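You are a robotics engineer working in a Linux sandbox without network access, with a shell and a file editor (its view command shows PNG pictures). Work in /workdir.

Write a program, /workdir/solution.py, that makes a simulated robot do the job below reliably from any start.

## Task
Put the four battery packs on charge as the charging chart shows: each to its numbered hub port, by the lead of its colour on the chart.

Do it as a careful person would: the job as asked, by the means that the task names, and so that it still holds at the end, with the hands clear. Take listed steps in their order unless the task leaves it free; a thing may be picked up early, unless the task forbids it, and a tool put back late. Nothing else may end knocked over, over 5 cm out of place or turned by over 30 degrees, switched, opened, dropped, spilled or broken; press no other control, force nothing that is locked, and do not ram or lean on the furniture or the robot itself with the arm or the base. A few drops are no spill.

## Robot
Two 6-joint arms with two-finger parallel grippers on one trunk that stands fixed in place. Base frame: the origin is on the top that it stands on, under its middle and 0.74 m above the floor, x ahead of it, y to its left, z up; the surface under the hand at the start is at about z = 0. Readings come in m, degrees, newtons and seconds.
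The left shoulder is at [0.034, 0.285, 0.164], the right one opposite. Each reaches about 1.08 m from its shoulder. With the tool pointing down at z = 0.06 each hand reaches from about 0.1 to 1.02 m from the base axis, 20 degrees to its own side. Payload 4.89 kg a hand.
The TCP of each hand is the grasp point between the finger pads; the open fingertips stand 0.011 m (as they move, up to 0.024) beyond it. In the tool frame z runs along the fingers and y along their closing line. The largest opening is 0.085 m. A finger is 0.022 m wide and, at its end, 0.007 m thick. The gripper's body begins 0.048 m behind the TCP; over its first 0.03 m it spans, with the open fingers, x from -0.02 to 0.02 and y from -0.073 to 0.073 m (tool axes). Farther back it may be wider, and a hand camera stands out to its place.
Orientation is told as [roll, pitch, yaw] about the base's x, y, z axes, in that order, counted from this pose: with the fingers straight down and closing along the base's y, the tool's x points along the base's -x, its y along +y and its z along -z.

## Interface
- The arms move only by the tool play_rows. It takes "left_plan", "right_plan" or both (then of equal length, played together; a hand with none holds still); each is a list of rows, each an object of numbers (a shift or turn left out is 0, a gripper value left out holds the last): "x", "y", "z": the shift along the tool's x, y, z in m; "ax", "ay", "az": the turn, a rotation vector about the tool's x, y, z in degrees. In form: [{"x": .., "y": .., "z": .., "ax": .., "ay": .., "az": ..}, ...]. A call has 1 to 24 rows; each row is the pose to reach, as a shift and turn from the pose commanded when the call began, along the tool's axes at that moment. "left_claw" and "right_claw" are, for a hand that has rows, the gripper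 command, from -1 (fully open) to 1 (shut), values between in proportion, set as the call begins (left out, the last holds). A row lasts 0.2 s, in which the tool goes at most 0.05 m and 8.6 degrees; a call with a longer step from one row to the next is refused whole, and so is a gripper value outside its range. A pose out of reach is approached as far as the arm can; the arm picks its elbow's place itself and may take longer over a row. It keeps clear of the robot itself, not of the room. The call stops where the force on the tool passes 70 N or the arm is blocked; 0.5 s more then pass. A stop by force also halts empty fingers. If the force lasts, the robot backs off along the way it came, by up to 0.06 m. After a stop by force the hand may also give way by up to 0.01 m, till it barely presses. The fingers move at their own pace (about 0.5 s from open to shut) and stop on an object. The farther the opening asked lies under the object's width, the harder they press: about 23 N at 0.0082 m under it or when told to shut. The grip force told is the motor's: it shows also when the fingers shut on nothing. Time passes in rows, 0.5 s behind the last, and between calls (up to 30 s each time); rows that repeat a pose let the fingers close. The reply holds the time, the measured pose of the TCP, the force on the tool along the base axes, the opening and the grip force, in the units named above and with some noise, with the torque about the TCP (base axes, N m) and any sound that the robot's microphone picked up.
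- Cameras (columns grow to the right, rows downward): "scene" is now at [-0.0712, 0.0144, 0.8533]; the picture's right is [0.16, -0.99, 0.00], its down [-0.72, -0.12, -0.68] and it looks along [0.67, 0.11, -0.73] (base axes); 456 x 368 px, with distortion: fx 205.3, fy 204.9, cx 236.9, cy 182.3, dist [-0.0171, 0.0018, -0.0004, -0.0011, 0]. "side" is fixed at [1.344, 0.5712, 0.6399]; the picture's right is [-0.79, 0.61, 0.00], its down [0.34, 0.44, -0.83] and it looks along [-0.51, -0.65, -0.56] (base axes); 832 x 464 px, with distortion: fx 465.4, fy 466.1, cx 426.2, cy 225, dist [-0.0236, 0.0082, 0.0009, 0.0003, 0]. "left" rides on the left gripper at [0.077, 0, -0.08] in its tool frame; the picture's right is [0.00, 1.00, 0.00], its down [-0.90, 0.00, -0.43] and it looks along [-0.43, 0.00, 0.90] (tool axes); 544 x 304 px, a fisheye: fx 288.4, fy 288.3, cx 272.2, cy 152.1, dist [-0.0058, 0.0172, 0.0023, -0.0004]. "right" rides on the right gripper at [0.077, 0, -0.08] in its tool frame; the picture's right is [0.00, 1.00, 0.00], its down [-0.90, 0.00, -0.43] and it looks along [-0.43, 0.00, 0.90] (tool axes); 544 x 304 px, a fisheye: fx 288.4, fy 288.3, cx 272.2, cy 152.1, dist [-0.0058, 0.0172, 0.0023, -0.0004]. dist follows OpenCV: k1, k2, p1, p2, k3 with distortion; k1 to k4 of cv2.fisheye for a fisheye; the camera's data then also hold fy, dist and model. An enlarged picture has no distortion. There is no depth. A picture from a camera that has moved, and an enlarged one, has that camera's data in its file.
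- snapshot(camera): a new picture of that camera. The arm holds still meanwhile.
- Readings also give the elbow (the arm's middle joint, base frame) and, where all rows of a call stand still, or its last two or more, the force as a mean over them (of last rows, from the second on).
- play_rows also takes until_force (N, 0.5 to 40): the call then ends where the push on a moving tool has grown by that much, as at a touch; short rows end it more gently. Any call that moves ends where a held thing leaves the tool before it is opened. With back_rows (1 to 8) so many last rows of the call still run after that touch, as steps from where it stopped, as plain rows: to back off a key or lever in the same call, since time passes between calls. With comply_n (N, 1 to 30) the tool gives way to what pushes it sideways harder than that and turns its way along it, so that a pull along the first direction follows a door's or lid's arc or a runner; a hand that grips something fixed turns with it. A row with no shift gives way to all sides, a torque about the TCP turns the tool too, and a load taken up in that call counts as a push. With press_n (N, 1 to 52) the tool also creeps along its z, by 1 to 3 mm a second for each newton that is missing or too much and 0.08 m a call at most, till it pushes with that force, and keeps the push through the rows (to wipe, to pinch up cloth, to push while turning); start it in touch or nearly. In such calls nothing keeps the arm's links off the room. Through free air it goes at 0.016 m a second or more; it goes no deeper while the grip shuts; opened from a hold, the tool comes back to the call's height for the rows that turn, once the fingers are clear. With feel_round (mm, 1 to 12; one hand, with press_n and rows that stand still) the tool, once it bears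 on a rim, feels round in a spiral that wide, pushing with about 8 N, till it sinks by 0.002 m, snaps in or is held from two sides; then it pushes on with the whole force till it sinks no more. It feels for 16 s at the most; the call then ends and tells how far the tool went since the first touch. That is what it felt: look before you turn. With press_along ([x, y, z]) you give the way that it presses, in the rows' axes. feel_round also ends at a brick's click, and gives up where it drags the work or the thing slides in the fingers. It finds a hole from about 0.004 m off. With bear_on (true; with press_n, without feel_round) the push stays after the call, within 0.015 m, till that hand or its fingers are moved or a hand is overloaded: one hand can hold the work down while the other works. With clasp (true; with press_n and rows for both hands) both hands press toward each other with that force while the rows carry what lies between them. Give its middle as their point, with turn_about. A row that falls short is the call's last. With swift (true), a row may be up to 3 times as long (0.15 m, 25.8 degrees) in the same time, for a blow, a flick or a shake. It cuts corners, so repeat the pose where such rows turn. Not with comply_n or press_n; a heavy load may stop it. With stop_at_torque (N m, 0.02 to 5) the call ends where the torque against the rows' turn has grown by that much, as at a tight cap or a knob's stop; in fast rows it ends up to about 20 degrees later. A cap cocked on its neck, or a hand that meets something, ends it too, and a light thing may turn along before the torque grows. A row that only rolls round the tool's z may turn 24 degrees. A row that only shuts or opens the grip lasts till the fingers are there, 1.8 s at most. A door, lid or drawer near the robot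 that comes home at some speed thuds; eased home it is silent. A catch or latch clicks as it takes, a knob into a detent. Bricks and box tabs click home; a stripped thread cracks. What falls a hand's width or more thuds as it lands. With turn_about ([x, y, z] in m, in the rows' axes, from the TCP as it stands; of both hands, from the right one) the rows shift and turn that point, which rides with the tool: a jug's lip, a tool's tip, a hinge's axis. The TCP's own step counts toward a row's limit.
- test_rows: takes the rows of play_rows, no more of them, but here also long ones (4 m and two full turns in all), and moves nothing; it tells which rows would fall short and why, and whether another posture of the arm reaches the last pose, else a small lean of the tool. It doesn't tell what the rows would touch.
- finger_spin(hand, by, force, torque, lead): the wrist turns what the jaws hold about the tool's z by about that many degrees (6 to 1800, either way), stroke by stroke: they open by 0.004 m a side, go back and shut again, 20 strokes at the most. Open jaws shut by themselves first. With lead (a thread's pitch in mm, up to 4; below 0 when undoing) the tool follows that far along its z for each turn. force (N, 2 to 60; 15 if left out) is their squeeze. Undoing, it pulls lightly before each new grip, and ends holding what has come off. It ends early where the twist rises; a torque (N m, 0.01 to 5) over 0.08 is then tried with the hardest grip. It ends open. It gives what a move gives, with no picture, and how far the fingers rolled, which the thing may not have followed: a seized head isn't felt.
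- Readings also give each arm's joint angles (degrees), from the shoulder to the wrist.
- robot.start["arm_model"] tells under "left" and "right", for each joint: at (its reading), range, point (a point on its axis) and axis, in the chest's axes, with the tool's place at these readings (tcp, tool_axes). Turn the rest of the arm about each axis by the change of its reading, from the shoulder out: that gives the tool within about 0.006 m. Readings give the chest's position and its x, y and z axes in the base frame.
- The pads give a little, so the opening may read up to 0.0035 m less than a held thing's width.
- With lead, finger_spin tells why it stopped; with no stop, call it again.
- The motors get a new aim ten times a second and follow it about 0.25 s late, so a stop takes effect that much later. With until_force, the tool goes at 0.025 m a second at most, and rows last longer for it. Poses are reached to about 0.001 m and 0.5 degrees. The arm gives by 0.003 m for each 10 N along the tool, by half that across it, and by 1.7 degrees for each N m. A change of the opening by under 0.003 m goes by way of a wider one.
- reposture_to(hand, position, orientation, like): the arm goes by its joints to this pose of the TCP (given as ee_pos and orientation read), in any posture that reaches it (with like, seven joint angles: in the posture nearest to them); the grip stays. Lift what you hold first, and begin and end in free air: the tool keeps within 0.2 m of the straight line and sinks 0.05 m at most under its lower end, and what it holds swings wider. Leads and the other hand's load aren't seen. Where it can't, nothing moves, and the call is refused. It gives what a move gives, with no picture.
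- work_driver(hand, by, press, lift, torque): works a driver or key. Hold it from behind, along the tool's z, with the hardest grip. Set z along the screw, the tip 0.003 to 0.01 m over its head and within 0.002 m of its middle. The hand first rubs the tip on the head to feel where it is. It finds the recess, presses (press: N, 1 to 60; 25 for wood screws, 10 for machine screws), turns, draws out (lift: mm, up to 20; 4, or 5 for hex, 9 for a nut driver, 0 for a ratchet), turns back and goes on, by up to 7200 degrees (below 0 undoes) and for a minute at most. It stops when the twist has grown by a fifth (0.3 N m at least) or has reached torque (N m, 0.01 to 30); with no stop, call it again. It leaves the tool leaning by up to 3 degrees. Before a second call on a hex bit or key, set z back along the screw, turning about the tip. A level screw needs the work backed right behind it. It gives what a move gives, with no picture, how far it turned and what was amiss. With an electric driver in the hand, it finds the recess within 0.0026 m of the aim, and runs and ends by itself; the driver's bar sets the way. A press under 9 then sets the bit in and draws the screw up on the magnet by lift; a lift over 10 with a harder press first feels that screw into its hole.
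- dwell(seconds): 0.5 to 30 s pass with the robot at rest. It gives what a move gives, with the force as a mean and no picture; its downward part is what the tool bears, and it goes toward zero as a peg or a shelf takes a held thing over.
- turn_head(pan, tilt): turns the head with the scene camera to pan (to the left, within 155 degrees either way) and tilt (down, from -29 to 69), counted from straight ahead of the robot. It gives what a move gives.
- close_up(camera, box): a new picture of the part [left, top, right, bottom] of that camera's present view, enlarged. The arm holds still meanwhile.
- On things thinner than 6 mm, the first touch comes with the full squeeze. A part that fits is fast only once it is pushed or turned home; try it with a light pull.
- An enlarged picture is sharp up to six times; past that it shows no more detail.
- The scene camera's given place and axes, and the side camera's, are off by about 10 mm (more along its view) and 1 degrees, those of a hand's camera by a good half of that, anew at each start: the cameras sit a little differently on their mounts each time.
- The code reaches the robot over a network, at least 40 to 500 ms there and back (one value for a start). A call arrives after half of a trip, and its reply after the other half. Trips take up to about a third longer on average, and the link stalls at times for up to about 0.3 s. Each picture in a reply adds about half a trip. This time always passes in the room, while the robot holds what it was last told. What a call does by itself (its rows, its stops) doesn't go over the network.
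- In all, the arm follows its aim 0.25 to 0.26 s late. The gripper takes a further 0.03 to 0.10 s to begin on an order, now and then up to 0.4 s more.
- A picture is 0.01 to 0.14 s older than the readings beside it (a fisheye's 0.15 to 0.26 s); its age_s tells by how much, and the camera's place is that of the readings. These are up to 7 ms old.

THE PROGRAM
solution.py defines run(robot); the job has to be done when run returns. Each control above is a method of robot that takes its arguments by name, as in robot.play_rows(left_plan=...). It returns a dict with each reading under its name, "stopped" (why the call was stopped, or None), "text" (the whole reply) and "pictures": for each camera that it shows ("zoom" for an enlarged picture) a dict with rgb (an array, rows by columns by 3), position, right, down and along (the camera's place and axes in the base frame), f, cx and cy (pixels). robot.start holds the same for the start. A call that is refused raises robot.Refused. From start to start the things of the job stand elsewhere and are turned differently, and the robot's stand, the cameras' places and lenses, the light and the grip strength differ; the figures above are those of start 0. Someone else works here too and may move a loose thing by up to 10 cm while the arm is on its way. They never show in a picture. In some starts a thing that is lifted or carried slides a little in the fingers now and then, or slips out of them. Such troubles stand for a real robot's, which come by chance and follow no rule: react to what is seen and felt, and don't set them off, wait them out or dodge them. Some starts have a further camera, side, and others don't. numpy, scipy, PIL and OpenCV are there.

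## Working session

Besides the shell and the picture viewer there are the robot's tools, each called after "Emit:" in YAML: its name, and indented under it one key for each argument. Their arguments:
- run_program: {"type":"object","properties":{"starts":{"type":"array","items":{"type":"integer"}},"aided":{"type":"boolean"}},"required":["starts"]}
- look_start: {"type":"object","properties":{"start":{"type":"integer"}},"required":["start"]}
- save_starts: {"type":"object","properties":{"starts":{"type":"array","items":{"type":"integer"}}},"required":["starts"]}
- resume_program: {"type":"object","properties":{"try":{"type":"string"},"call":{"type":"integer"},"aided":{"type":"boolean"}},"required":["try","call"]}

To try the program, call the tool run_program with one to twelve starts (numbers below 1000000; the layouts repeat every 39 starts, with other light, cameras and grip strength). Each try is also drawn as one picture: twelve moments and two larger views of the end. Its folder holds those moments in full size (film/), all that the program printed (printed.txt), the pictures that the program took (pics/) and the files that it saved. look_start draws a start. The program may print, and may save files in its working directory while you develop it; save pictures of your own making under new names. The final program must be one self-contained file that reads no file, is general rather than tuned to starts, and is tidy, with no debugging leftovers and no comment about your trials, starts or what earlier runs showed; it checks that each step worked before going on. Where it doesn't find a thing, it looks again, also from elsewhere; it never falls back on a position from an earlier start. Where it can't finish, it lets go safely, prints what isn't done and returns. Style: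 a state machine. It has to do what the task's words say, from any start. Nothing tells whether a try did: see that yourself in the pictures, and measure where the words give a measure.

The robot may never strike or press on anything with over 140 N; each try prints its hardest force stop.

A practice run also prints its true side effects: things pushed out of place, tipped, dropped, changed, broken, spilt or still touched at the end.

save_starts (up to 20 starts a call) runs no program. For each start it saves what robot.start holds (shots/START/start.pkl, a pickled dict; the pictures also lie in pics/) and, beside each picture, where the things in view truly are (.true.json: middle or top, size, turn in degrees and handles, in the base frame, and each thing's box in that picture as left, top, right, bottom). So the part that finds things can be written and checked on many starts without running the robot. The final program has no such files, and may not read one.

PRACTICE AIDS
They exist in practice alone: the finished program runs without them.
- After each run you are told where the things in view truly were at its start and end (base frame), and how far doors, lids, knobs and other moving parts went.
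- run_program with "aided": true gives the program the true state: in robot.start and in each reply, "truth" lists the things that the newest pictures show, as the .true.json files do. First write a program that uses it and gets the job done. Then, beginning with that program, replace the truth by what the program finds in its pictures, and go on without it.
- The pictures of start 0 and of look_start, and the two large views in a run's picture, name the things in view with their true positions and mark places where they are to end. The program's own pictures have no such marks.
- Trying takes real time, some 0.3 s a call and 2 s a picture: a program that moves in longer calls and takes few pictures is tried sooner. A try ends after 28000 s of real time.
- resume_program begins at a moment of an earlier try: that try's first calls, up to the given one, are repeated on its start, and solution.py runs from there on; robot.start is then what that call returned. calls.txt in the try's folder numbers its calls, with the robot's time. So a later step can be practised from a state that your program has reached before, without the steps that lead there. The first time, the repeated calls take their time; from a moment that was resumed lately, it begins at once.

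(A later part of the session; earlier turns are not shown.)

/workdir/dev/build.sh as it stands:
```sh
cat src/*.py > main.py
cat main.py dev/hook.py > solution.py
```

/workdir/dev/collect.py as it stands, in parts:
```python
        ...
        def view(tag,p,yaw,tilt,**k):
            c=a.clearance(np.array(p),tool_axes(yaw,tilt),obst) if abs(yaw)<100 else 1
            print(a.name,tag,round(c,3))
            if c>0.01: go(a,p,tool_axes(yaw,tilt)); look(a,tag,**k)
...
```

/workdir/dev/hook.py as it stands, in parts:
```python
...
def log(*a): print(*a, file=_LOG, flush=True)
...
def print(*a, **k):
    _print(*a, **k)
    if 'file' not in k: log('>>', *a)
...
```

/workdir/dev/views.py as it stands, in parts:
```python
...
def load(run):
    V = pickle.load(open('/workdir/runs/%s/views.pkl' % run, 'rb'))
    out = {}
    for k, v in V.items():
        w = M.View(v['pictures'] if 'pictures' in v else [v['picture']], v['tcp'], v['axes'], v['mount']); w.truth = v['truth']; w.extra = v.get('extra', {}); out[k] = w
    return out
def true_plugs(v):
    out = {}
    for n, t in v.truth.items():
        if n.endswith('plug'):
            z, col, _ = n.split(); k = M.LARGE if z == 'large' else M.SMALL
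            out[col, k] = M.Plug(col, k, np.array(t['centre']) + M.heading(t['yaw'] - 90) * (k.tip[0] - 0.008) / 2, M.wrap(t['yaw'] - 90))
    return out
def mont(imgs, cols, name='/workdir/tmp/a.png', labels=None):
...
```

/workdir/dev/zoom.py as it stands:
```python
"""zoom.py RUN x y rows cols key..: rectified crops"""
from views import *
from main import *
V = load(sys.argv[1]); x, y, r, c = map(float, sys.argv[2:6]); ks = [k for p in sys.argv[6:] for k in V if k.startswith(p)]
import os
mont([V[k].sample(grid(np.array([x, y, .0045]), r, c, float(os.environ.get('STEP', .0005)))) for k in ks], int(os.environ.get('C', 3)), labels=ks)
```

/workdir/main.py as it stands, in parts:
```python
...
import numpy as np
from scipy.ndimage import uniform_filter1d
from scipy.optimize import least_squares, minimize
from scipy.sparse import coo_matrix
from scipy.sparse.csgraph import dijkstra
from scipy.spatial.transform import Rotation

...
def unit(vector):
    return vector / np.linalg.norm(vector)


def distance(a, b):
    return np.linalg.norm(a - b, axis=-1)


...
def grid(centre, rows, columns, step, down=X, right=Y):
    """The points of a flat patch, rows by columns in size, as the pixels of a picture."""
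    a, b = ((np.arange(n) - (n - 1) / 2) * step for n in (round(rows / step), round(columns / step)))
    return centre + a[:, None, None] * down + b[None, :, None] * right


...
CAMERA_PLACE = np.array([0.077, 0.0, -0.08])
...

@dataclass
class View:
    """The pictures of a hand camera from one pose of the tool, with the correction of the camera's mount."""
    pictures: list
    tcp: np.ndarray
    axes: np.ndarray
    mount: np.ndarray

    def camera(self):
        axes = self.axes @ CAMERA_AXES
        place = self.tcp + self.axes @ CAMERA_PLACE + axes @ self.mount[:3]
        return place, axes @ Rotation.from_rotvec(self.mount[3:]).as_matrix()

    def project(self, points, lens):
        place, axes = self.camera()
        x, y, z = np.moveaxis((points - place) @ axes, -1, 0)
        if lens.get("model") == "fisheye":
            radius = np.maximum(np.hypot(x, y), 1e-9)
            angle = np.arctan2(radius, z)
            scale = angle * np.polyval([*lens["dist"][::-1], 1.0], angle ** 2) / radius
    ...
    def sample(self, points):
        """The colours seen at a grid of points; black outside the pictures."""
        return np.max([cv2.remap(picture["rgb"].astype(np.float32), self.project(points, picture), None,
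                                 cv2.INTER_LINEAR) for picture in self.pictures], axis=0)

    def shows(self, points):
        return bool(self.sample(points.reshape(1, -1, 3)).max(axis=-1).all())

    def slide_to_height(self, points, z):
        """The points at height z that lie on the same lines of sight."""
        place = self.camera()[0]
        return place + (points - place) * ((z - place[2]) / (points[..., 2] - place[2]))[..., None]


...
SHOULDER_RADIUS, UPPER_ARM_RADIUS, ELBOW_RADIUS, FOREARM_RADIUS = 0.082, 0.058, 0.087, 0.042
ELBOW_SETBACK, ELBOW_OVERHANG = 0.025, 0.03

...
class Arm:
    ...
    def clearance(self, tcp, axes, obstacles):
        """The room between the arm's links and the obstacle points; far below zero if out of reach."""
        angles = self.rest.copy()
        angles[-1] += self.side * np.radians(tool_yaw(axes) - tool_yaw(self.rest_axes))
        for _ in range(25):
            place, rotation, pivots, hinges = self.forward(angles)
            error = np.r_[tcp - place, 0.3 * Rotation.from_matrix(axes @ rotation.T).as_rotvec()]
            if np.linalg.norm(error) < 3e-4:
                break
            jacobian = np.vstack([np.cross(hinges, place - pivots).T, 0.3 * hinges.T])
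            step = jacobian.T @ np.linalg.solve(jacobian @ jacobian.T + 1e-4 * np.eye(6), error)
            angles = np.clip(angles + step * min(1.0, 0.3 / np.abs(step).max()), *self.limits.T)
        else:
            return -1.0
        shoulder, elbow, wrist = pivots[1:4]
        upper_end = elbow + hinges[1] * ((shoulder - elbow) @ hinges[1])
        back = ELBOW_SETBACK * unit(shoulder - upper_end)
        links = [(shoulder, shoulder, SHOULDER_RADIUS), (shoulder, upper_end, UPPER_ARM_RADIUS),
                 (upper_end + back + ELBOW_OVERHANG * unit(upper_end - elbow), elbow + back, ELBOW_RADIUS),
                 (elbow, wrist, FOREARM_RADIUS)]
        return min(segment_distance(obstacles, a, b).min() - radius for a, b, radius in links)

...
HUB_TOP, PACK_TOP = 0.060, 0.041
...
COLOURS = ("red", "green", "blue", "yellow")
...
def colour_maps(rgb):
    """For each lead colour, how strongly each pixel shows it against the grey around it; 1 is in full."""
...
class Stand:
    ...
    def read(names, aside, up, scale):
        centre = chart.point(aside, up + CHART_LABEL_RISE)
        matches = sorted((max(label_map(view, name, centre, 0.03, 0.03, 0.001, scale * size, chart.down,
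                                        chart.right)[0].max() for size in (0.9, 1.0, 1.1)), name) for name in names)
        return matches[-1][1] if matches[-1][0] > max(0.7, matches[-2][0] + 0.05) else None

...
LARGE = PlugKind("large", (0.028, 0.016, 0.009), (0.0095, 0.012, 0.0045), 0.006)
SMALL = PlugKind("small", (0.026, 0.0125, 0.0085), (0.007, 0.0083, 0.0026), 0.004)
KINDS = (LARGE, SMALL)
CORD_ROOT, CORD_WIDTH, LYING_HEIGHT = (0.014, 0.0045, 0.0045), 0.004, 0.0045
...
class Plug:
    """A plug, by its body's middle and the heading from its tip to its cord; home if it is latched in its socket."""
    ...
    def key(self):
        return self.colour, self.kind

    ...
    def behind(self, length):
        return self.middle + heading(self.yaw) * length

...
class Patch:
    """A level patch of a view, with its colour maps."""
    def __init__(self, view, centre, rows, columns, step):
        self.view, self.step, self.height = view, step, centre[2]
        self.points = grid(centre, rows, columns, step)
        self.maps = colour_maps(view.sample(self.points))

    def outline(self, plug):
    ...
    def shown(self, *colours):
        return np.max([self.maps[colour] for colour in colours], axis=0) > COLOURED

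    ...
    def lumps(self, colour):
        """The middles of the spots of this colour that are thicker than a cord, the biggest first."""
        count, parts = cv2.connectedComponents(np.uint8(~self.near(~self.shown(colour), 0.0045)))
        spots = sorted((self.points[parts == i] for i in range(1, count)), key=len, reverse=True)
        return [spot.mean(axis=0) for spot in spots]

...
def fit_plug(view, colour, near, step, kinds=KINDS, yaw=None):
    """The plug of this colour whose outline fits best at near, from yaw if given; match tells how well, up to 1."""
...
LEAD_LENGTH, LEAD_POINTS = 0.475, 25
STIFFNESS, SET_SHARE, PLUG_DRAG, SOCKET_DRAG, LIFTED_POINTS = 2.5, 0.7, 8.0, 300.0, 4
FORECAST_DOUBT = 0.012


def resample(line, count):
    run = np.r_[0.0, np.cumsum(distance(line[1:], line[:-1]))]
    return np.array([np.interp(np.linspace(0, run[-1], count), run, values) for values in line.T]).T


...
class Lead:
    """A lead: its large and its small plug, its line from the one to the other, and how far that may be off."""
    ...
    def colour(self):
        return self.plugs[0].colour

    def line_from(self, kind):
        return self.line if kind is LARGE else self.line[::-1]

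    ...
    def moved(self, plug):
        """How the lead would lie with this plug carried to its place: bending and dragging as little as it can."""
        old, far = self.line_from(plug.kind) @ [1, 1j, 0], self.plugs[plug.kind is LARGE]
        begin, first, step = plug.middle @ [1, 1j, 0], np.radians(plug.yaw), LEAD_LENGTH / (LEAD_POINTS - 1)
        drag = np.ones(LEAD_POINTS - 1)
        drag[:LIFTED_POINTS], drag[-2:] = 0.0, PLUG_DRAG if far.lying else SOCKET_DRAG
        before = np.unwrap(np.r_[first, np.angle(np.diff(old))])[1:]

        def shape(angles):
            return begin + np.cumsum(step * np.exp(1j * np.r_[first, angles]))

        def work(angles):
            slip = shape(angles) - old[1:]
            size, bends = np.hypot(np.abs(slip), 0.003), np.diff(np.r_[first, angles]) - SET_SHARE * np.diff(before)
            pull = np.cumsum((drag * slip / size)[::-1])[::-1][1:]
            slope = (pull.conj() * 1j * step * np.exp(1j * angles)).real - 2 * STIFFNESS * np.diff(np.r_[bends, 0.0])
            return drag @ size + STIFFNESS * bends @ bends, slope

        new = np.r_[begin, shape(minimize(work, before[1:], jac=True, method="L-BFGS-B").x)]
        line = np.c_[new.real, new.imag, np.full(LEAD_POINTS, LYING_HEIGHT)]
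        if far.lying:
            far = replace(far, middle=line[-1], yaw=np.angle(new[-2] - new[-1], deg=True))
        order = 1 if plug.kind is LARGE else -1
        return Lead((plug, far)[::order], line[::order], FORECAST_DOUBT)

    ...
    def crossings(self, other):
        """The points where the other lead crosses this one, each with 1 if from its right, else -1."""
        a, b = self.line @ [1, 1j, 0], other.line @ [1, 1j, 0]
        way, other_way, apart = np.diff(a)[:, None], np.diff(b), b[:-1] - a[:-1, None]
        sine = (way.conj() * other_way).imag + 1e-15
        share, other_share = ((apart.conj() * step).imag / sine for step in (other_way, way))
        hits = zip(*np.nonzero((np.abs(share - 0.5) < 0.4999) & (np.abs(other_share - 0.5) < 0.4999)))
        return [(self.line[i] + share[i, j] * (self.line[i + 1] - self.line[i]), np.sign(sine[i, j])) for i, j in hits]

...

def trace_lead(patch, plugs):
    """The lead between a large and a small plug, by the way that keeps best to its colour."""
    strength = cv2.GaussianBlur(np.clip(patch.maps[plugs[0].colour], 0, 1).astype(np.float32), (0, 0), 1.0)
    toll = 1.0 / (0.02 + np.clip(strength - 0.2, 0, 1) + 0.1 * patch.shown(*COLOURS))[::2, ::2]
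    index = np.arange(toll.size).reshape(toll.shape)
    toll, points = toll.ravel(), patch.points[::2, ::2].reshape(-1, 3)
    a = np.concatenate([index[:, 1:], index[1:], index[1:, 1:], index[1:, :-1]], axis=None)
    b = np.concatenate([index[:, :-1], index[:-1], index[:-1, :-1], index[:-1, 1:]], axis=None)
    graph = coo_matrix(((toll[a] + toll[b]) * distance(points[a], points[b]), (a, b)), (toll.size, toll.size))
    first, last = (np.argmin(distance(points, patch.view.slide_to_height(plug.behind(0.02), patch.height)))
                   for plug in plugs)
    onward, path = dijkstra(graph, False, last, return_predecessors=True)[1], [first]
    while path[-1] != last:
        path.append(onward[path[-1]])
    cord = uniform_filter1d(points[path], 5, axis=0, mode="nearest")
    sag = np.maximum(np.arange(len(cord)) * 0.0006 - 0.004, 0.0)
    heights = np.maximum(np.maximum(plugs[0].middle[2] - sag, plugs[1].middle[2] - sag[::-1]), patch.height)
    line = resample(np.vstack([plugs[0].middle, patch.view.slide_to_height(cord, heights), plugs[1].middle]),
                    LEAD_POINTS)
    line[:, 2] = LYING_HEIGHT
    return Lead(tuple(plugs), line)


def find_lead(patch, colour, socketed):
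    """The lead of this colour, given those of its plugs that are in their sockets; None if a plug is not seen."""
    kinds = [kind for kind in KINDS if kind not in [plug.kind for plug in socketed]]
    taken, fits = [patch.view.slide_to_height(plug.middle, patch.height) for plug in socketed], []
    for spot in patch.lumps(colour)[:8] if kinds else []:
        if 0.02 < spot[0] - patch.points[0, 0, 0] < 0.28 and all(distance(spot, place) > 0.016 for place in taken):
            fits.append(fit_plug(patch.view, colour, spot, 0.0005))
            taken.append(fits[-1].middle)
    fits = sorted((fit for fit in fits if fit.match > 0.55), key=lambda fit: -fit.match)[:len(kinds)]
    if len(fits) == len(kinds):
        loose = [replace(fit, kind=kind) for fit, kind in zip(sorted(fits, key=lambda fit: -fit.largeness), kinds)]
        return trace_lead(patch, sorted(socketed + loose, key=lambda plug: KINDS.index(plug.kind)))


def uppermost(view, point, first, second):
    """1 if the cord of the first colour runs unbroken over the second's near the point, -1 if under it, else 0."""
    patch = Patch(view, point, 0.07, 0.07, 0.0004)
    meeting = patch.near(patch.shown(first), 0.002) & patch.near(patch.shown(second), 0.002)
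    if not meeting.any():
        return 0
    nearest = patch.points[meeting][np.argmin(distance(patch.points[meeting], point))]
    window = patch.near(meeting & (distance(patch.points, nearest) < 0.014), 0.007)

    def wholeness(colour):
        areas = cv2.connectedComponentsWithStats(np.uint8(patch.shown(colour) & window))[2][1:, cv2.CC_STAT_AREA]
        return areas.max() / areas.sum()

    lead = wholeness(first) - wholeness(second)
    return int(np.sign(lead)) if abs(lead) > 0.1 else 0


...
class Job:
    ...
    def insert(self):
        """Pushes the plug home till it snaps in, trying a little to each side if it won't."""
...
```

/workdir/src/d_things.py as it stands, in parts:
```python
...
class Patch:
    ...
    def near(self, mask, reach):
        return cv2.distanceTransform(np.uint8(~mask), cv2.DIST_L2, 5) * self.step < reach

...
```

View /workdir/tmp/a.png

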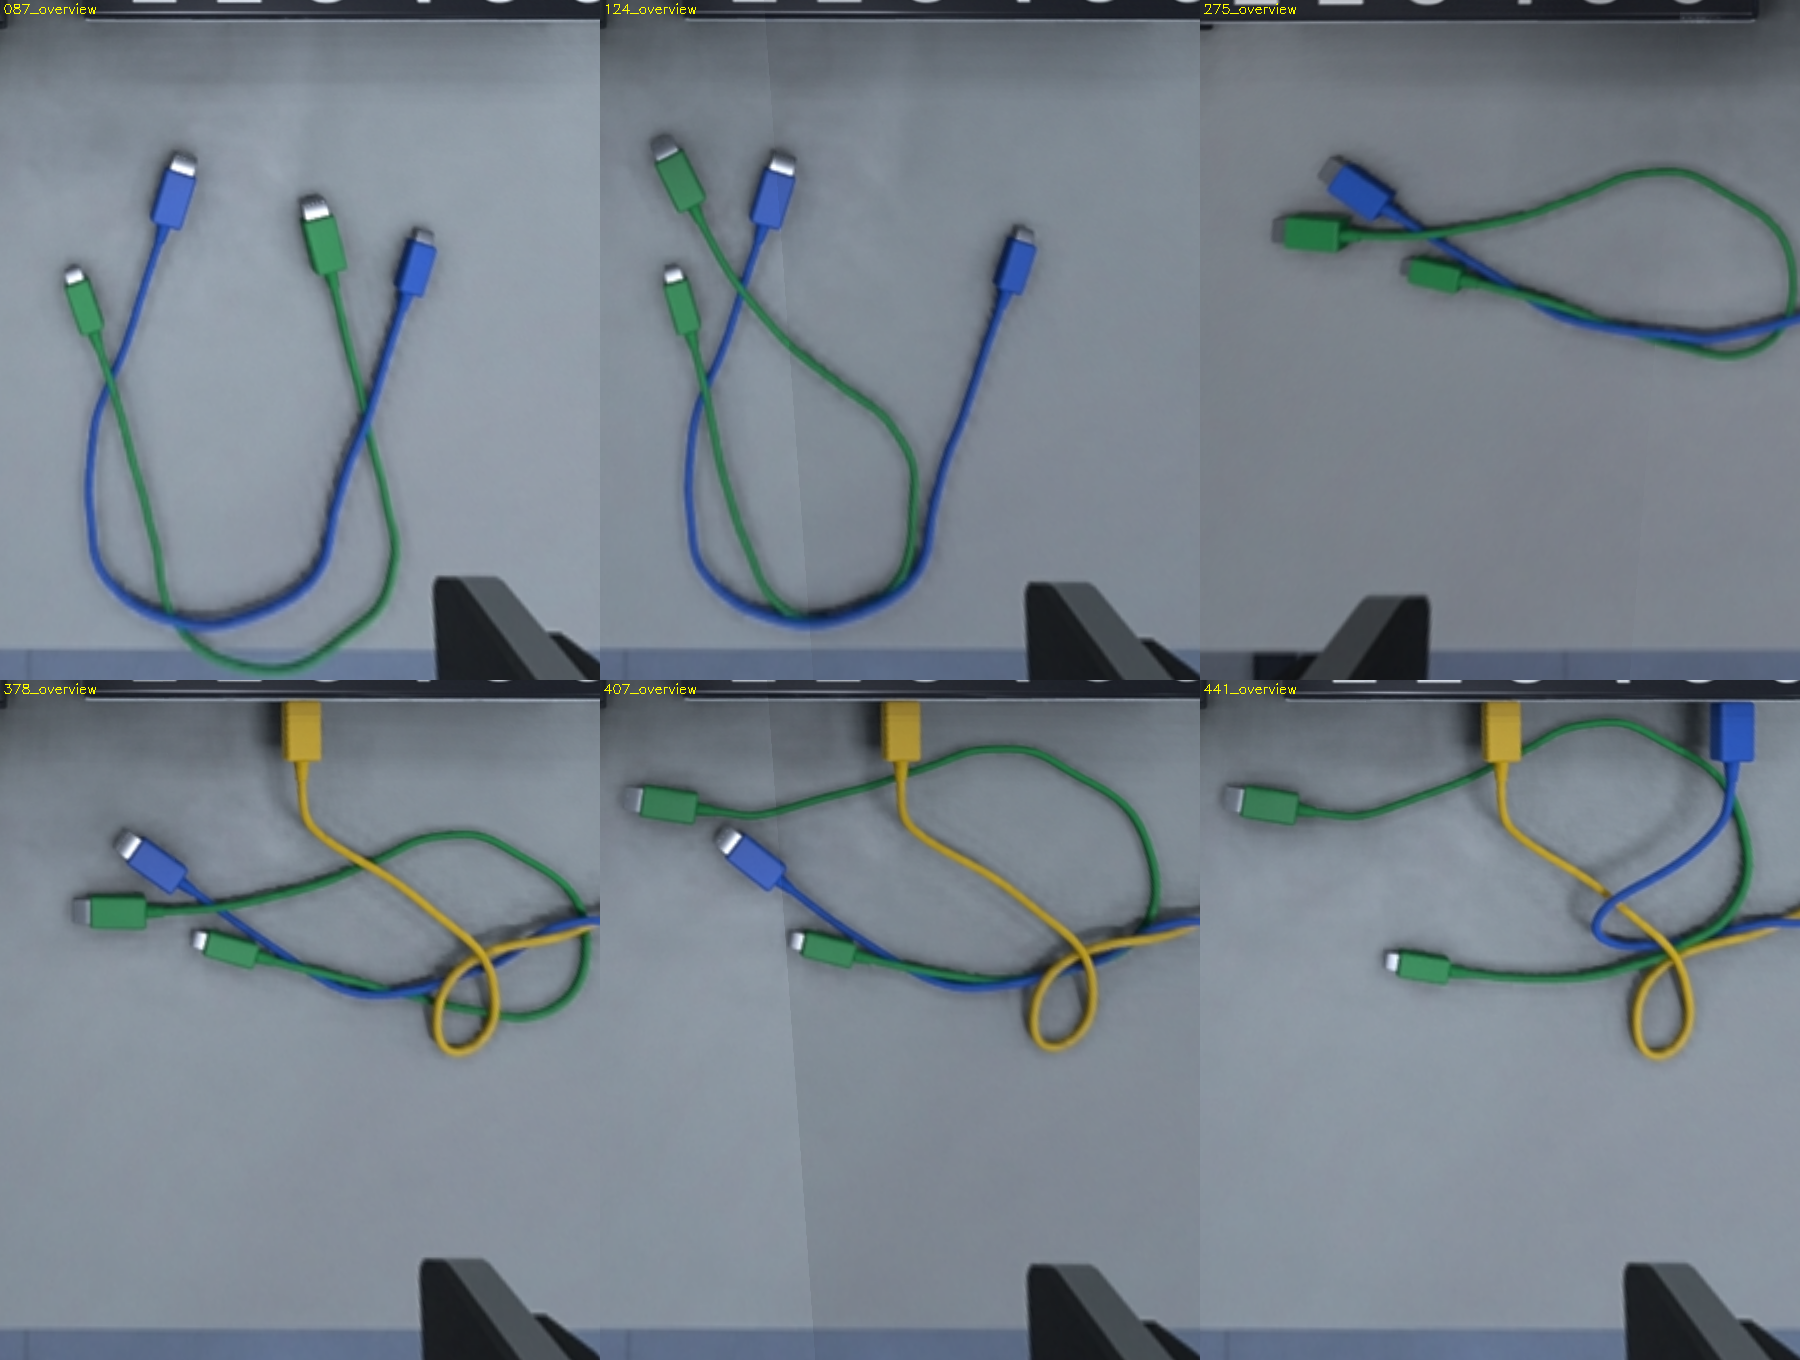

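```bash
cd /workdir
grep -n -A12 "^\[30[0-9] .*choose" runs/016_start9/log.txt | cut -c1-250 | head -30
python - <<'E'
s=open('src/e_leads.py').read()
a=s.index('def trace_lead'); b=s.index('def uppermost')
s=s[:a]+'''def trace_lead(patch, plugs):
    """The lead between a large and a small plug: the smooth line of its length that keeps best to its colour."""
    own = cv2.GaussianBlur(np.clip(patch.maps[plugs[0].colour], 0, 1).astype(np.float32), (0, 0), 1.0)
    toll = 1.0 - np.max([np.minimum(own / 0.8, 1.0), 0.65 * patch.shown(*COLOURS), 0.5 * ~patch.seen], axis=0)
    corner = patch.points[0, 0]
    begin, end = (flat(patch.view.slide_to_height(plug.behind(0.02), patch.height) - corner) for plug in plugs)
    trails, angles, costs, ends = np.array([[begin]]), np.radians([plugs[0].yaw]), np.zeros(1), []
    for length in np.arange(0.04 + TRACE_STEP, LEAD_LENGTH + 0.07, TRACE_STEP):
        angles = np.add.outer(angles, TRACE_TURNS).ravel()
        heads = trails[:, -1].repeat(len(TRACE_TURNS)) + TRACE_STEP * np.exp(1j * angles)
        costs = np.add.outer(costs, TRACE_TURNS ** 2).ravel()
        costs += map_coordinates(toll, np.array([heads.real, heads.imag]) / patch.step, order=1, cval=0.6)
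        order = np.argsort(costs)
        cells = np.round(heads / 0.002) + 1000 * np.round(angles / 0.2)
        kept = order[np.sort(np.unique(cells[order], return_index=True)[1])[:TRACE_BEAM]]
        trails, angles, costs = np.c_[trails[kept // len(TRACE_TURNS)], heads[kept]], angles[kept], costs[kept]
        totals = costs + 300 * np.abs(trails[:, -1] - end) + 2 * np.cos(angles - np.radians(plugs[1].yaw))
        ends.append((totals.min() + 40 * abs(length - LEAD_LENGTH), trails[np.argmin(totals)]))
    trail = min(ends, key=lambda entry: entry[0])[1]
    sag = np.maximum(np.arange(len(trail)) * TRACE_STEP / 4 - 0.004, 0.0)
    heights = np.maximum(np.maximum(plugs[0].middle[2] - sag, plugs[1].middle[2] - sag[::-1]), patch.height)
    cord = patch.view.slide_to_height(corner + np.outer(trail.real, X) + np.outer(trail.imag, Y), heights)
    line = resample(np.vstack([plugs[0].middle, cord, plugs[1].middle]), LEAD_POINTS)
    line[:, 2] = LYING_HEIGHT
    return Lead(tuple(plugs), line)


def find_lead(patch, row, colour, socketed, latched):
    """The lead of this colour, given its plugs seen in their sockets and the seats taken; None if a plug is missing."""
    kinds = [kind for kind in KINDS if kind not in [plug.kind for plug in socketed]]
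    taken, fits = [patch.view.slide_to_height(plug.middle, patch.height) for plug in (*socketed, *latched)], []
    for spot in patch.lumps(colour)[:10] if kinds else []:
        if row.gap(patch.view.slide_to_height(spot, PACK_TOP)) > 0 < row.gap(spot) and spot[0] < row.face + 0.29:
            fits.append(fit_plug(patch.view, colour, spot, 0.0005))
    loose = []
    for fit in sorted(fits, key=lambda fit: -fit.match):
        if fit.match > 0.55 and len(loose) < len(kinds) and all(distance(fit.middle, place) > 0.012 for place in taken):
            loose.append(fit)
            taken.append(fit.middle)
    if len(loose) == len(kinds):
        loose = [replace(fit, kind=kind) for fit, kind in zip(sorted(loose, key=lambda fit: -fit.largeness), kinds)]
        return trace_lead(patch, sorted(socketed + loose, key=lambda plug: KINDS.index(plug.kind)))


'''+s[b:]
s=s.replace("FORECAST_DOUBT = 0.012\n","FORECAST_DOUBT = 0.012\nTRACE_STEP, TRACE_TURNS, TRACE_BEAM = 0.006, np.radians(np.linspace(-30, 30, 9)), 1500\n")
s=s.replace('''def resample(''','''def flat(points):
    """Points of the table as complex numbers."""
    return points @ [1, 1j, 0]


def resample(''')
s=s.replace("self.line_from(plug.kind) @ [1, 1j, 0]","flat(self.line_from(plug.kind))").replace("plug.middle @ [1, 1j, 0]","flat(plug.middle)").replace("self.line @ [1, 1j, 0], other.line @ [1, 1j, 0]","flat(self.line), flat(other.line)")
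open('src/e_leads.py','w').write(s)
s=open('src/a_base.py').read()
s=s.replace("from scipy.ndimage import uniform_filter1d\n","from scipy.ndimage import map_coordinates\n").replace("from scipy.sparse import coo_matrix\nfrom scipy.sparse.csgraph import dijkstra\n","")
s=s.replace("ELBOW_SETBACK, ELBOW_OVERHANG = 0.025, 0.03","ELBOW_SETBACK, ELBOW_OVERHANG, CAMERA_RADIUS = 0.025, 0.03, 0.016")
s=s.replace("        back = ELBOW_SETBACK * unit(shoulder - upper_end)\n","        back, camera = ELBOW_SETBACK * unit(shoulder - upper_end), tcp + axes @ CAMERA_PLACE\n")
s=s.replace("                 (elbow, wrist, FOREARM_RADIUS)]","                 (elbow, wrist, FOREARM_RADIUS), (camera, camera, CAMERA_RADIUS)]")
open('src/a_base.py','w').write(s)
s=open('src/d_things.py').read()
s=s.replace("        self.maps = colour_maps(view.sample(self.points))\n","        rgb = view.sample(self.points)\n        self.seen, self.maps = rgb.max(axis=-1) > 0, colour_maps(rgb)\n")
open('src/d_things.py','w').write(s)
s=open('src/c_labels.py').read()
s+='''

@dataclass
class Row:
    """The hub and the packs as one block, by the x of their faces and the y of its ends."""
    face: float
    right: float
    left: float

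    @cached_property
    def points(self):
        """Points of its top."""
        middle = np.array([self.face - 0.06, (self.left + self.right) / 2, HUB_TOP])
        return grid(middle, 0.135, self.left - self.right, 0.015).reshape(-1, 3)

    def gap(self, points):
        """How far points lie outside it, seen from above."""
        return np.max([points[..., 0] - self.face, self.right - points[..., 1], points[..., 1] - self.left], axis=0)
'''
open('src/c_labels.py','w').write(s)
E
sh dev/build.sh
cat > tmp/t_trace.py <<'E'
import sys, time, glob; sys.path.insert(0,'/workdir/dev')
from views import *
from main import *
SEAT = {('green', SMALL): -.31, ('red', SMALL): -.2, ('yellow', SMALL): .2, ('blue', SMALL): .31, ('green', LARGE): -.054, ('yellow', LARGE): -.018, ('red', LARGE): .018, ('blue', LARGE): .09}
bad = []; L = []
for run in sys.argv[1:]:
    V = load(run); hy = [float(l.split()[2] if l.split()[0] == '[' else l.split()[1]) for l in open('runs/%s/log.txt' % run) if "'A':" in l][0]
    row = Row(.73, hy - .36, hy + .36)
    for k, v in V.items():
        if 'overview' not in k: continue
        patch = Patch(v, np.array([.885, hy, .0045]), .45, 1.1, .001); T = true_plugs(v); lines = []; worst = 0
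        for c in COLOURS:
            if (c, LARGE) not in T or (c, SMALL) not in T: continue
            if not v.shows(np.array([T[c, kk].middle + .025 * a * Y for kk in KINDS for a in (-1, 1)])): continue
            seats = [Plug(c, kk, np.array([.7305 + kk.body[0] / 2, hy + SEAT[c, kk], .028]), 0., True) for kk in KINDS if not T[c, kk].lying]
            t = time.time(); lead = find_lead(patch, row, c, seats, seats); t = time.time() - t
            if not lead: print(run, k, c, 'not found'); continue
            err = max(distance(p.middle, T[p.key].middle) for p in lead.plugs)
            if err > .006: print(run, k, c, 'plug off by %.3f' % err)
            pts = patch.points[patch.shown(c) & (patch.points[..., 0] > .80) & (patch.points[..., 0] < 1.04)][::5]; ln = resample(lead.line, 200)
            miss = (distance(pts[:, None], ln[None]).min(axis=1) > .014).mean() if len(pts) else 0
            L.append((distance(lead.line[1:], lead.line[:-1]).sum(), miss, t)); lines.append(lead.line); worst = max(worst, miss)
        if worst > .05:
            im = np.ascontiguousarray(v.sample(patch.points).astype(np.uint8))
            for line in lines:
                for p in np.int32(((resample(line, 60) - patch.points[0, 0]) / .001)[:, 1::-1]): cv2.circle(im, tuple(map(int, p)), 2, (0, 0, 0), -1)
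            bad.append((worst, run[4:] + k[:4], cv2.resize(im[60:], None, fx=.55, fy=.55, interpolation=cv2.INTER_AREA)))
L = np.array(L); print(len(L), 'length', np.percentile(L[:, 0], [0, 5, 50, 95, 100]), 'miss>5%', (L[:, 1] > .05).sum(), 'time', L[:, 2].mean())
bad.sort(key=lambda b: -b[0])
if bad: mont([b[2] for b in bad[:18]], 3, labels=['%s %.2f' % (b[1], b[0]) for b in bad[:18]])
E
python tmp/t_trace.py 016_start14 016_start13 016_start31 016_start9 016_start38
```

```text
160:[309 t=544] choose right
161-      W 0 course 5.2 rLr(3.0) rSr yLl(0.7) ySl W 0 -> inspect rL False cpu 8.2
162-[309 t=544] inspect right
163-      rL [ 0.8904 -0.3877  0.0045] yaw -47.2 m0.69 true [ 0.8407 -0.381   0.006 ] yaw -1 tilt 83 z [-0.001, 0.014] | grip back 0.015 yaw -47 tilt 0 w 0.016 raised 0.004 draw 0.014 shift to [ 0.87   -0.3877  0.0045]
164-[312 t=557] grasp right
165-      push 317 [ -0.  -0. -20.] 3 from [ 0.9003 -0.3989  0.041 ] went [  0.5   0.3 -13.2] F [0.7 0.9 1.7] True gap 0.0256
166->> grasp: the fingers do not hold the large red plug (gap 13.1 mm)
167-[319 t=577] recover right
168-      push 321 [ 0.  0. 16.] 6 from [ 0.9008 -0.3988  0.0288] went [-0.8  1.5 15.9] F [-0.1 -0.6  0.1] False gap 0.0207
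169-[324 t=582] overview right
170-      socket gL dy 0.07 [0.8 0.1] yaw -0.2 m0.88 true [ 0.7448 -0.104   0.028 ] yaw 0 tilt 90 z [0.023, 0.033]
171-      socket gS dy -0.19 [-0.1  1.1] yaw 0.1 m0.81 true [ 0.7435 -0.359   0.028 ] yaw 0 tilt 90 z [0.024, 0.033]
172-      socket rL dy 0.14 None true [ 0.8587 -0.3293  0.005 ] yaw -27 tilt 90 z [0.0, 0.01]
016_start31 381_overview blue not found
016_start31 385_overview blue not found
016_start31 389_overview blue not found
016_start31 393_overview blue not found
016_start9 285_overview red plug off by 0.050
390 length [0.15120986 0.45739542 0.47157508 0.47975421 0.48819315] miss>5% 83 time 0.8652569080010438
```

View /workdir/tmp/a.png

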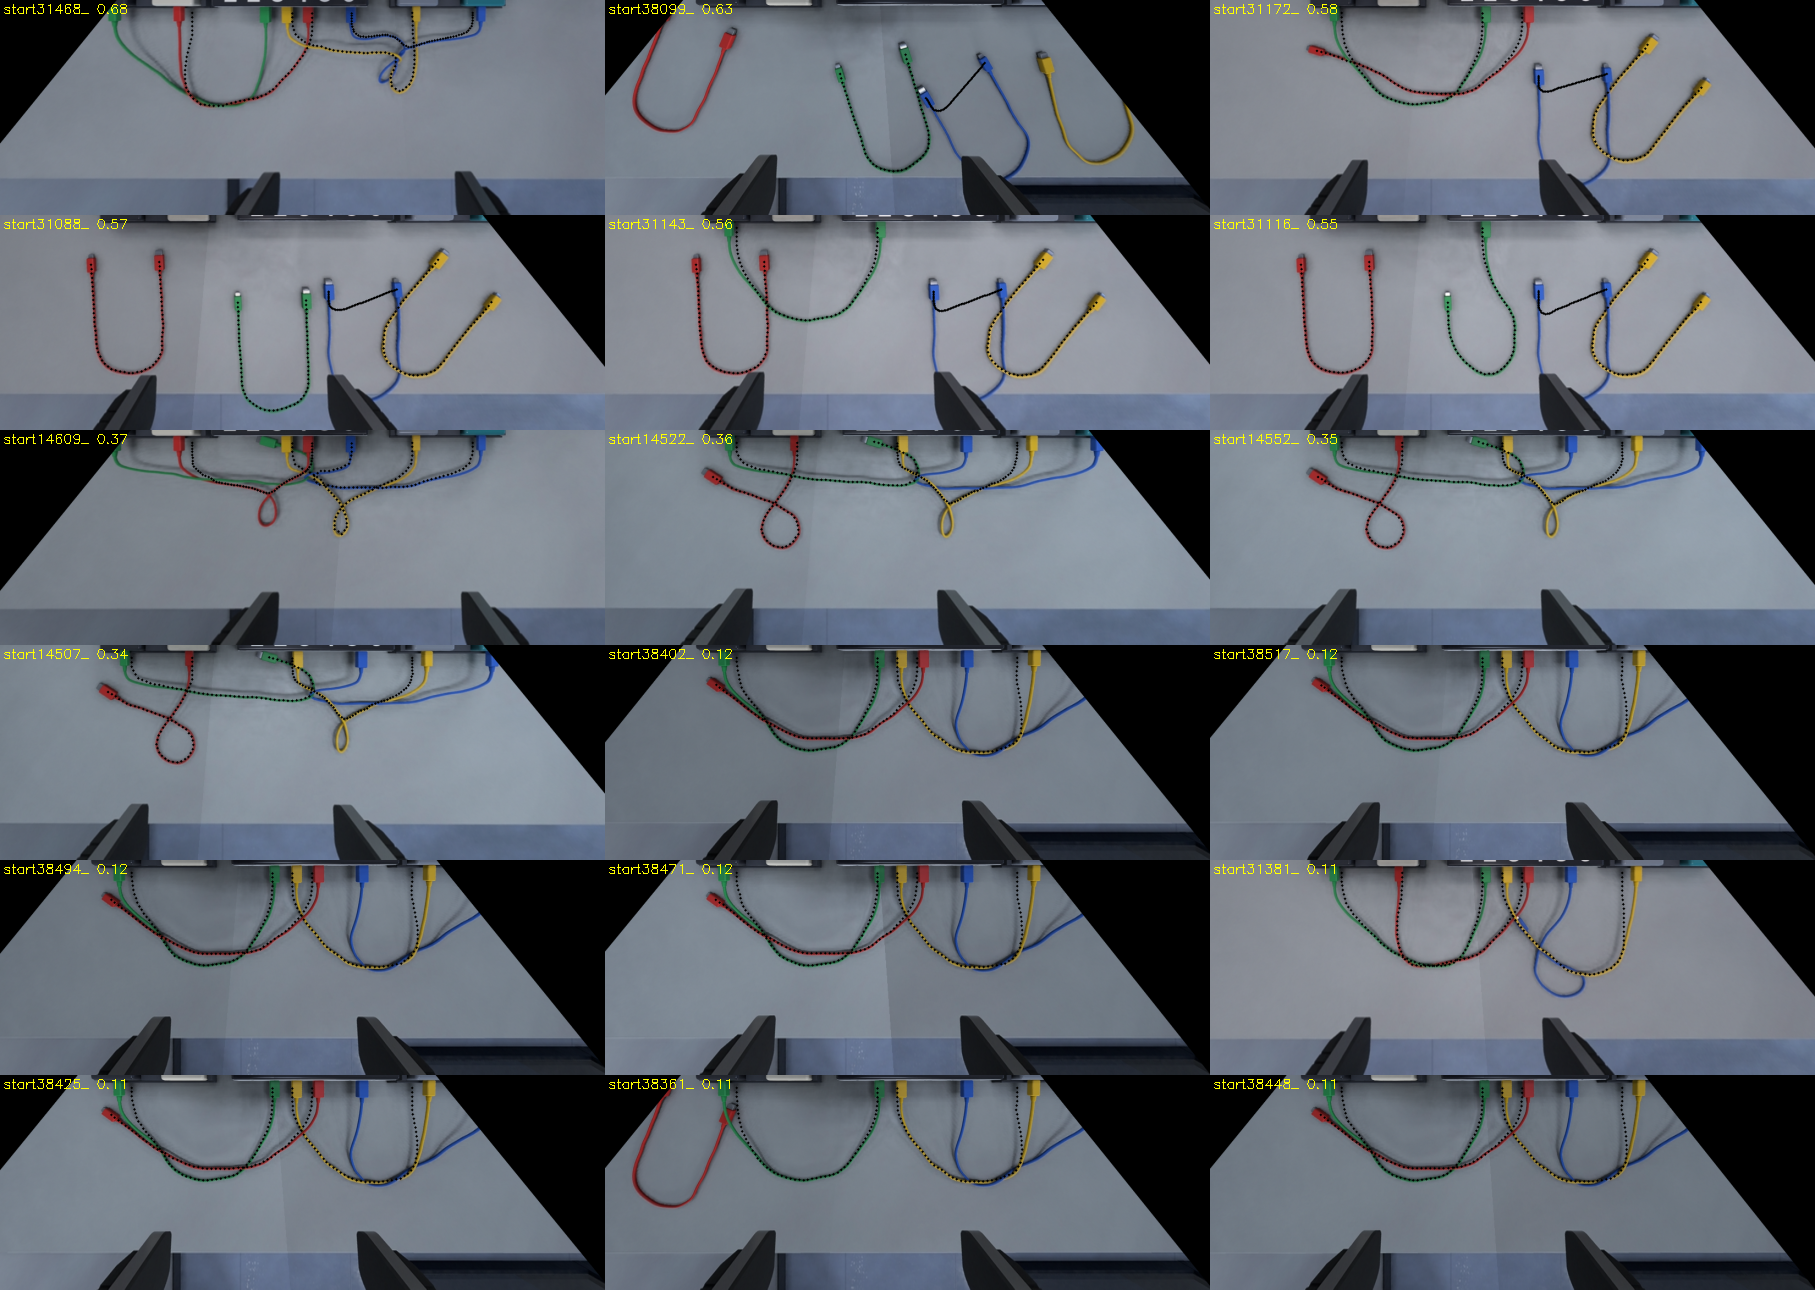

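```bash
cd /workdir && python - <<'E'
s=open('src/e_leads.py').read()
s=s.replace("0.65 * patch.shown(*COLOURS), 0.5 * ~patch.seen], axis=0)","0.65 * patch.shown(*COLOURS), 0.8 * hidden], axis=0)")
s=s.replace("    toll = 1.0 - np.max([np.minimum(own","    hidden = patch.near(patch.dark, 0.008)\n    toll = 1.0 - np.max([np.minimum(own")
s=s.replace("cval=0.6","cval=0.3").replace("np.linspace(-30, 30, 9)), 1500","[-45, -28, -15, -6, 0, 6, 15, 28, 45]), 2000")
s=s.replace("np.round(heads / 0.002) + 1000 * np.round(angles / 0.2)","np.round(heads / 0.003) + 1000 * np.round(angles % (2 * np.pi) / 0.25)")
s=s.replace("40 * abs(length - LEAD_LENGTH)","100 * max(abs(length - LEAD_LENGTH), 0.015)")
open('src/e_leads.py','w').write(s)
s=open('src/d_things.py').read()
s=s.replace("        self.seen, self.maps = rgb.max(axis=-1) > 0, colour_maps(rgb)\n","        light = rgb.max(axis=-1)\n        self.dark, self.maps = light <= 0.4 * np.percentile(light, 75), colour_maps(rgb)\n")
open('src/d_things.py','w').write(s)
E
sh dev/build.sh; sed -i 's/> .014).mean()/> .022).mean()/' tmp/t_trace.py; python tmp/t_trace.py 016_start14 016_start13 016_start31 016_start9 016_start38
```

```text
016_start31 381_overview blue not found
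016_start31 385_overview blue not found
016_start31 389_overview blue not found
016_start31 393_overview blue not found
016_start9 285_overview red plug off by 0.050
390 length [0.28363504 0.45806813 0.47197534 0.47966632 0.48847383] miss>5% 4 time 1.0858476932232197
```

View /workdir/tmp/a.png

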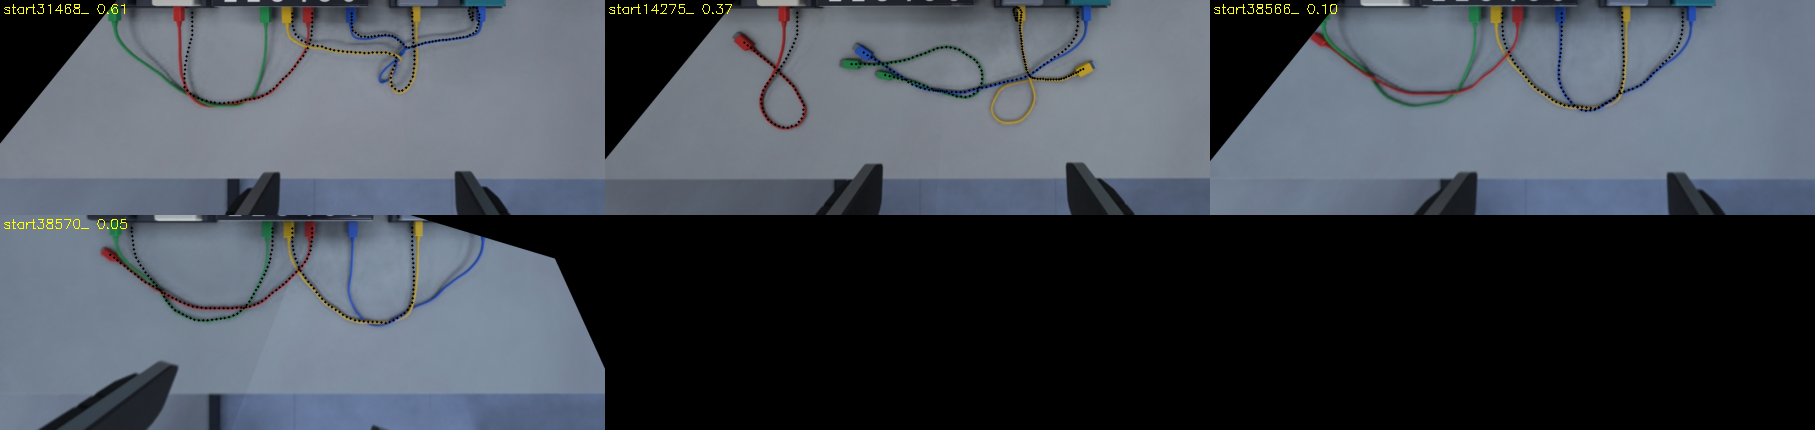

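```bash
cd /workdir && python - <<'E'
s=open('src/e_leads.py').read()
s=s.replace("def trace_lead(patch, plugs):","def trace_lead(patch, row, plugs):").replace("hidden = patch.near(patch.dark, 0.008)\n","hidden = patch.near(patch.dark, 0.008) & (row.gap(patch.points) > 0.02)\n").replace("return trace_lead(patch, sorted(","return trace_lead(patch, row, sorted(")
open('src/e_leads.py','w').write(s)
E
sh dev/build.sh; cd dev; python - <<'E'
from views import *
from main import *
ims=[];lab=[]
for run, c, ks in (('016_start31',(.83,0.0),('309','331','381','389','40')),('016_start9',(.86,-.36),('285','309','312'))):
    V=load(run)
    for p in ks:
        for k in [k for k in V if k.startswith(p)][:1]:
            ims.append(V[k].sample(grid(np.array([*c,.0045]),.22,.22,.0005))); lab.append(run[4:]+k)
mont(ims,4,labels=lab)
E
cd ..; sed -n '/^\[326 t/,/^\[440/p' runs/016_start31/log.txt | grep -v "socket [gr]\|push\|check_cross\|\] lift\|\] carry" | cut -c1-220 | head -70
```

```text
[326 t=579] overview left
      socket bL dy -0.03 [1.4 0.1] yaw -1.0 m0.90 true [0.7448 0.04   0.028 ] yaw 0 tilt 90 z [0.023, 0.033]
      socket bS dy 0.19 None true [ 0.8346 -0.0262  0.004 ] yaw 27 tilt 90 z [0.0, 0.009]
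      socket yL dy -0.14 [0.3 1.2] yaw 14.5 m0.80 true [ 0.7457 -0.0659  0.027 ] yaw 7 tilt 93 z [0.021, 0.033]
      socket yS dy 0.08 [ 0.8 -0.1] yaw -0.4 m0.91 true [0.7435 0.15   0.028 ] yaw 0 tilt 91 z [0.023, 0.032]
      loose ['bS 0.834 -0.026 28 m0.89', 'yL 0.745 -0.067 15 m0.80'] latched ['bL', 'gL', 'gS', 'rL', 'rS', 'yL', 'yS'] cpu 1.1
[331 t=583] choose left
      W 0 course 6.7 yLl bSl(5.7) W 0 -> inspect_socket yL False cpu 3.2
[331 t=583] inspect_socket left
      socket yL dy -0.00 [1.8 2.9] yaw 5.8 m0.86 true [ 0.7457 -0.0659  0.027 ] yaw 7 tilt 93 z [0.021, 0.033]
      yL [ 0.7463 -0.0651  0.028 ] yaw 5.8 m0.86 true [ 0.7457 -0.0659  0.027 ] yaw 7 tilt 93 z [0.021, 0.033] | grip back 0.006 yaw 6 tilt 10 w 0.016 raised 0.001 draw 0.000 direct
[334 t=592] grasp left
      gap 0.0166 33.9 offset [-0.0032  0.     -0.0233]
[340 t=602] pull_out left
      ! 341 play_rows  ['heard: pop']
[341 t=604] insert left
      ! 346 play_rows stopped in row 11 (left hand): touch ['heard: snap']
[346 t=612] release left
[351 t=619] overview left
      socket bL dy -0.03 [0.9 0.6] yaw -0.1 m0.92 true [0.7448 0.04   0.028 ] yaw 0 tilt 90 z [0.023, 0.033]
      socket bS dy 0.19 None true [ 0.8376 -0.0343  0.004 ] yaw 35 tilt 90 z [0.0, 0.009]
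      socket yL dy -0.14 [2.6 0.7] yaw 6.5 m0.79 true [ 0.7448 -0.068   0.028 ] yaw 0 tilt 92 z [0.022, 0.033]
      socket yS dy 0.08 [0.2 0.6] yaw -0.4 m0.93 true [0.7435 0.15   0.028 ] yaw 0 tilt 91 z [0.023, 0.032]
      loose ['bS 0.838 -0.035 39 m0.84'] latched ['bL', 'gL', 'gS', 'rL', 'rS', 'yL', 'yS'] cpu 1.0
[356 t=624] choose left
      W 0 course 10.5 bSr(9.8) W 0 -> make_room None False cpu 0.2
[357 t=629] make_room right
       Stand(top=array([0.2748, 0.0769, 0.262 ]), yaw=np.float64(183.0))
[376 t=667] overview right
      socket bL dy 0.21 [0.7 0.7] yaw -0.3 m0.84 true [0.7448 0.04   0.028 ] yaw 0 tilt 90 z [0.023, 0.033]
      socket bS dy 0.43 None true [ 0.8376 -0.0343  0.004 ] yaw 35 tilt 90 z [0.0, 0.009]
      socket yL dy 0.10 [ 1.7 -0.4] yaw -0.4 m0.81 true [ 0.7448 -0.068   0.028 ] yaw 0 tilt 92 z [0.022, 0.033]
      socket yS dy 0.32 [0.2 1.2] yaw -0.2 m0.85 true [0.7435 0.15   0.028 ] yaw 0 tilt 91 z [0.023, 0.032]
      socket bL dy 0.13 [ 0.5 -0.1] yaw 0.2 m0.89 true [0.7448 0.04   0.028 ] yaw 0 tilt 90 z [0.023, 0.033]
      socket bS dy 0.35 None true [ 0.8376 -0.0343  0.004 ] yaw 35 tilt 90 z [0.0, 0.009]
      socket bL dy 0.35 [0.2 1.3] yaw -0.3 m0.83 true [0.7448 0.04   0.028 ] yaw 0 tilt 90 z [0.023, 0.033]
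      socket bS dy 0.57 None true [ 0.8376 -0.0343  0.004 ] yaw 35 tilt 90 z [0.0, 0.009]
      socket bL dy 0.17 [ 0.6 -0. ] yaw 0.2 m0.83 true [0.7448 0.04   0.028 ] yaw 0 tilt 90 z [0.023, 0.033]
      socket bS dy 0.39 None true [ 0.8376 -0.0343  0.004 ] yaw 35 tilt 90 z [0.0, 0.009]
      loose ['bS 0.838 -0.035 39 m0.84'] latched ['bL', 'gL', 'gS', 'rL', 'rS', 'yL', 'yS'] cpu 2.4
[393 t=687] choose right
      W 0 course 10.5 bSr(9.8) W 0 -> inspect bS [ 0.81   -0.0047  0.0045] cpu 5.3
[393 t=687] inspect right
      bS [ 0.8377 -0.0346  0.0045] yaw 35.1 m0.90 true [ 0.8376 -0.0343  0.004 ] yaw 35 tilt 90 z [0.0, 0.009] | grip back 0.030 yaw 39 tilt 10 w 0.004 raised 0.000 draw 0.039 shift to [ 0.81   -0.0046  0.0045]
[396 t=698] grasp right
      gap 0.0048 31.2 offset [-0.0257  0.0012 -0.0212]
[405 t=720] lay_down right
[406 t=724] release right
[411 t=731] overview right
      socket bL dy 0.20 [ 0.  -0.2] yaw 0.3 m0.85 true [0.7448 0.04   0.028 ] yaw 0 tilt 90 z [0.023, 0.033]
      socket bS dy 0.42 None true [ 0.8095 -0.0152  0.004 ] yaw 21 tilt 90 z [0.0, 0.009]
      socket yL dy 0.10 [ 1.3 -0.6] yaw -0.4 m0.82 true [ 0.7448 -0.068   0.028 ] yaw 0 tilt 91 z [0.023, 0.033]
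      socket yS dy 0.31 [-0.2  0.1] yaw -0.2 m0.85 true [0.7435 0.15   0.028 ] yaw 0 tilt 91 z [0.023, 0.032]
      loose ['bS 0.809 -0.015 22 m0.88'] latched ['bL', 'gL', 'gS', 'rL', 'rS', 'yL', 'yS'] cpu 0.8
[416 t=735] choose right
      W 0 course 8.3 bSl(7.2) W 0 -> make_room None False cpu 2.4
[417 t=742] make_room left
       Stand(top=array([ 0.2694, -0.086 ,  0.262 ]), yaw=np.float64(181.5))
[437 t=781] overview left
      socket bL dy -0.03 [1.3 0.1] yaw -0.3 m0.90 true [0.7448 0.04   0.028 ] yaw 0 tilt 90 z [0.023, 0.033]
      socket bS dy 0.19 None true [ 0.8095 -0.0152  0.004 ] yaw 21 tilt 90 z [0.0, 0.009]
      socket yL dy -0.14 [ 2.2 -0.2] yaw 6.8 m0.80 true [ 0.7448 -0.068   0.028 ] yaw 0 tilt 91 z [0.023, 0.033]
      socket yS dy 0.08 [0.3 0. ] yaw -1.0 m0.92 true [0.7435 0.15   0.028 ] yaw 0 tilt 91 z [0.023, 0.032]
      loose ['bS 0.809 -0.015 21 m0.90'] latched ['bL', 'gL', 'gS', 'rL', 'rS', 'yL', 'yS'] cpu 0.7
[442 t=786] choose left
      W 0 course 8.1 bSl(7.4) W 0 -> inspect bS False cpu 1.9
[442 t=786] inspect left
      bS [ 0.8085 -0.0146  0.0045] yaw 20.6 m0.91 true [ 0.8095 -0.0152  0.004 ] yaw 21 tilt 90 z [0.0, 0.009] | grip back 0.004 yaw 21 tilt 10 w 0.013 raised 0.001 draw 0.000 direct
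[445 t=793] grasp left
      gap 0.013 33.4 offset [ 0.0013  0.     -0.0224]
```

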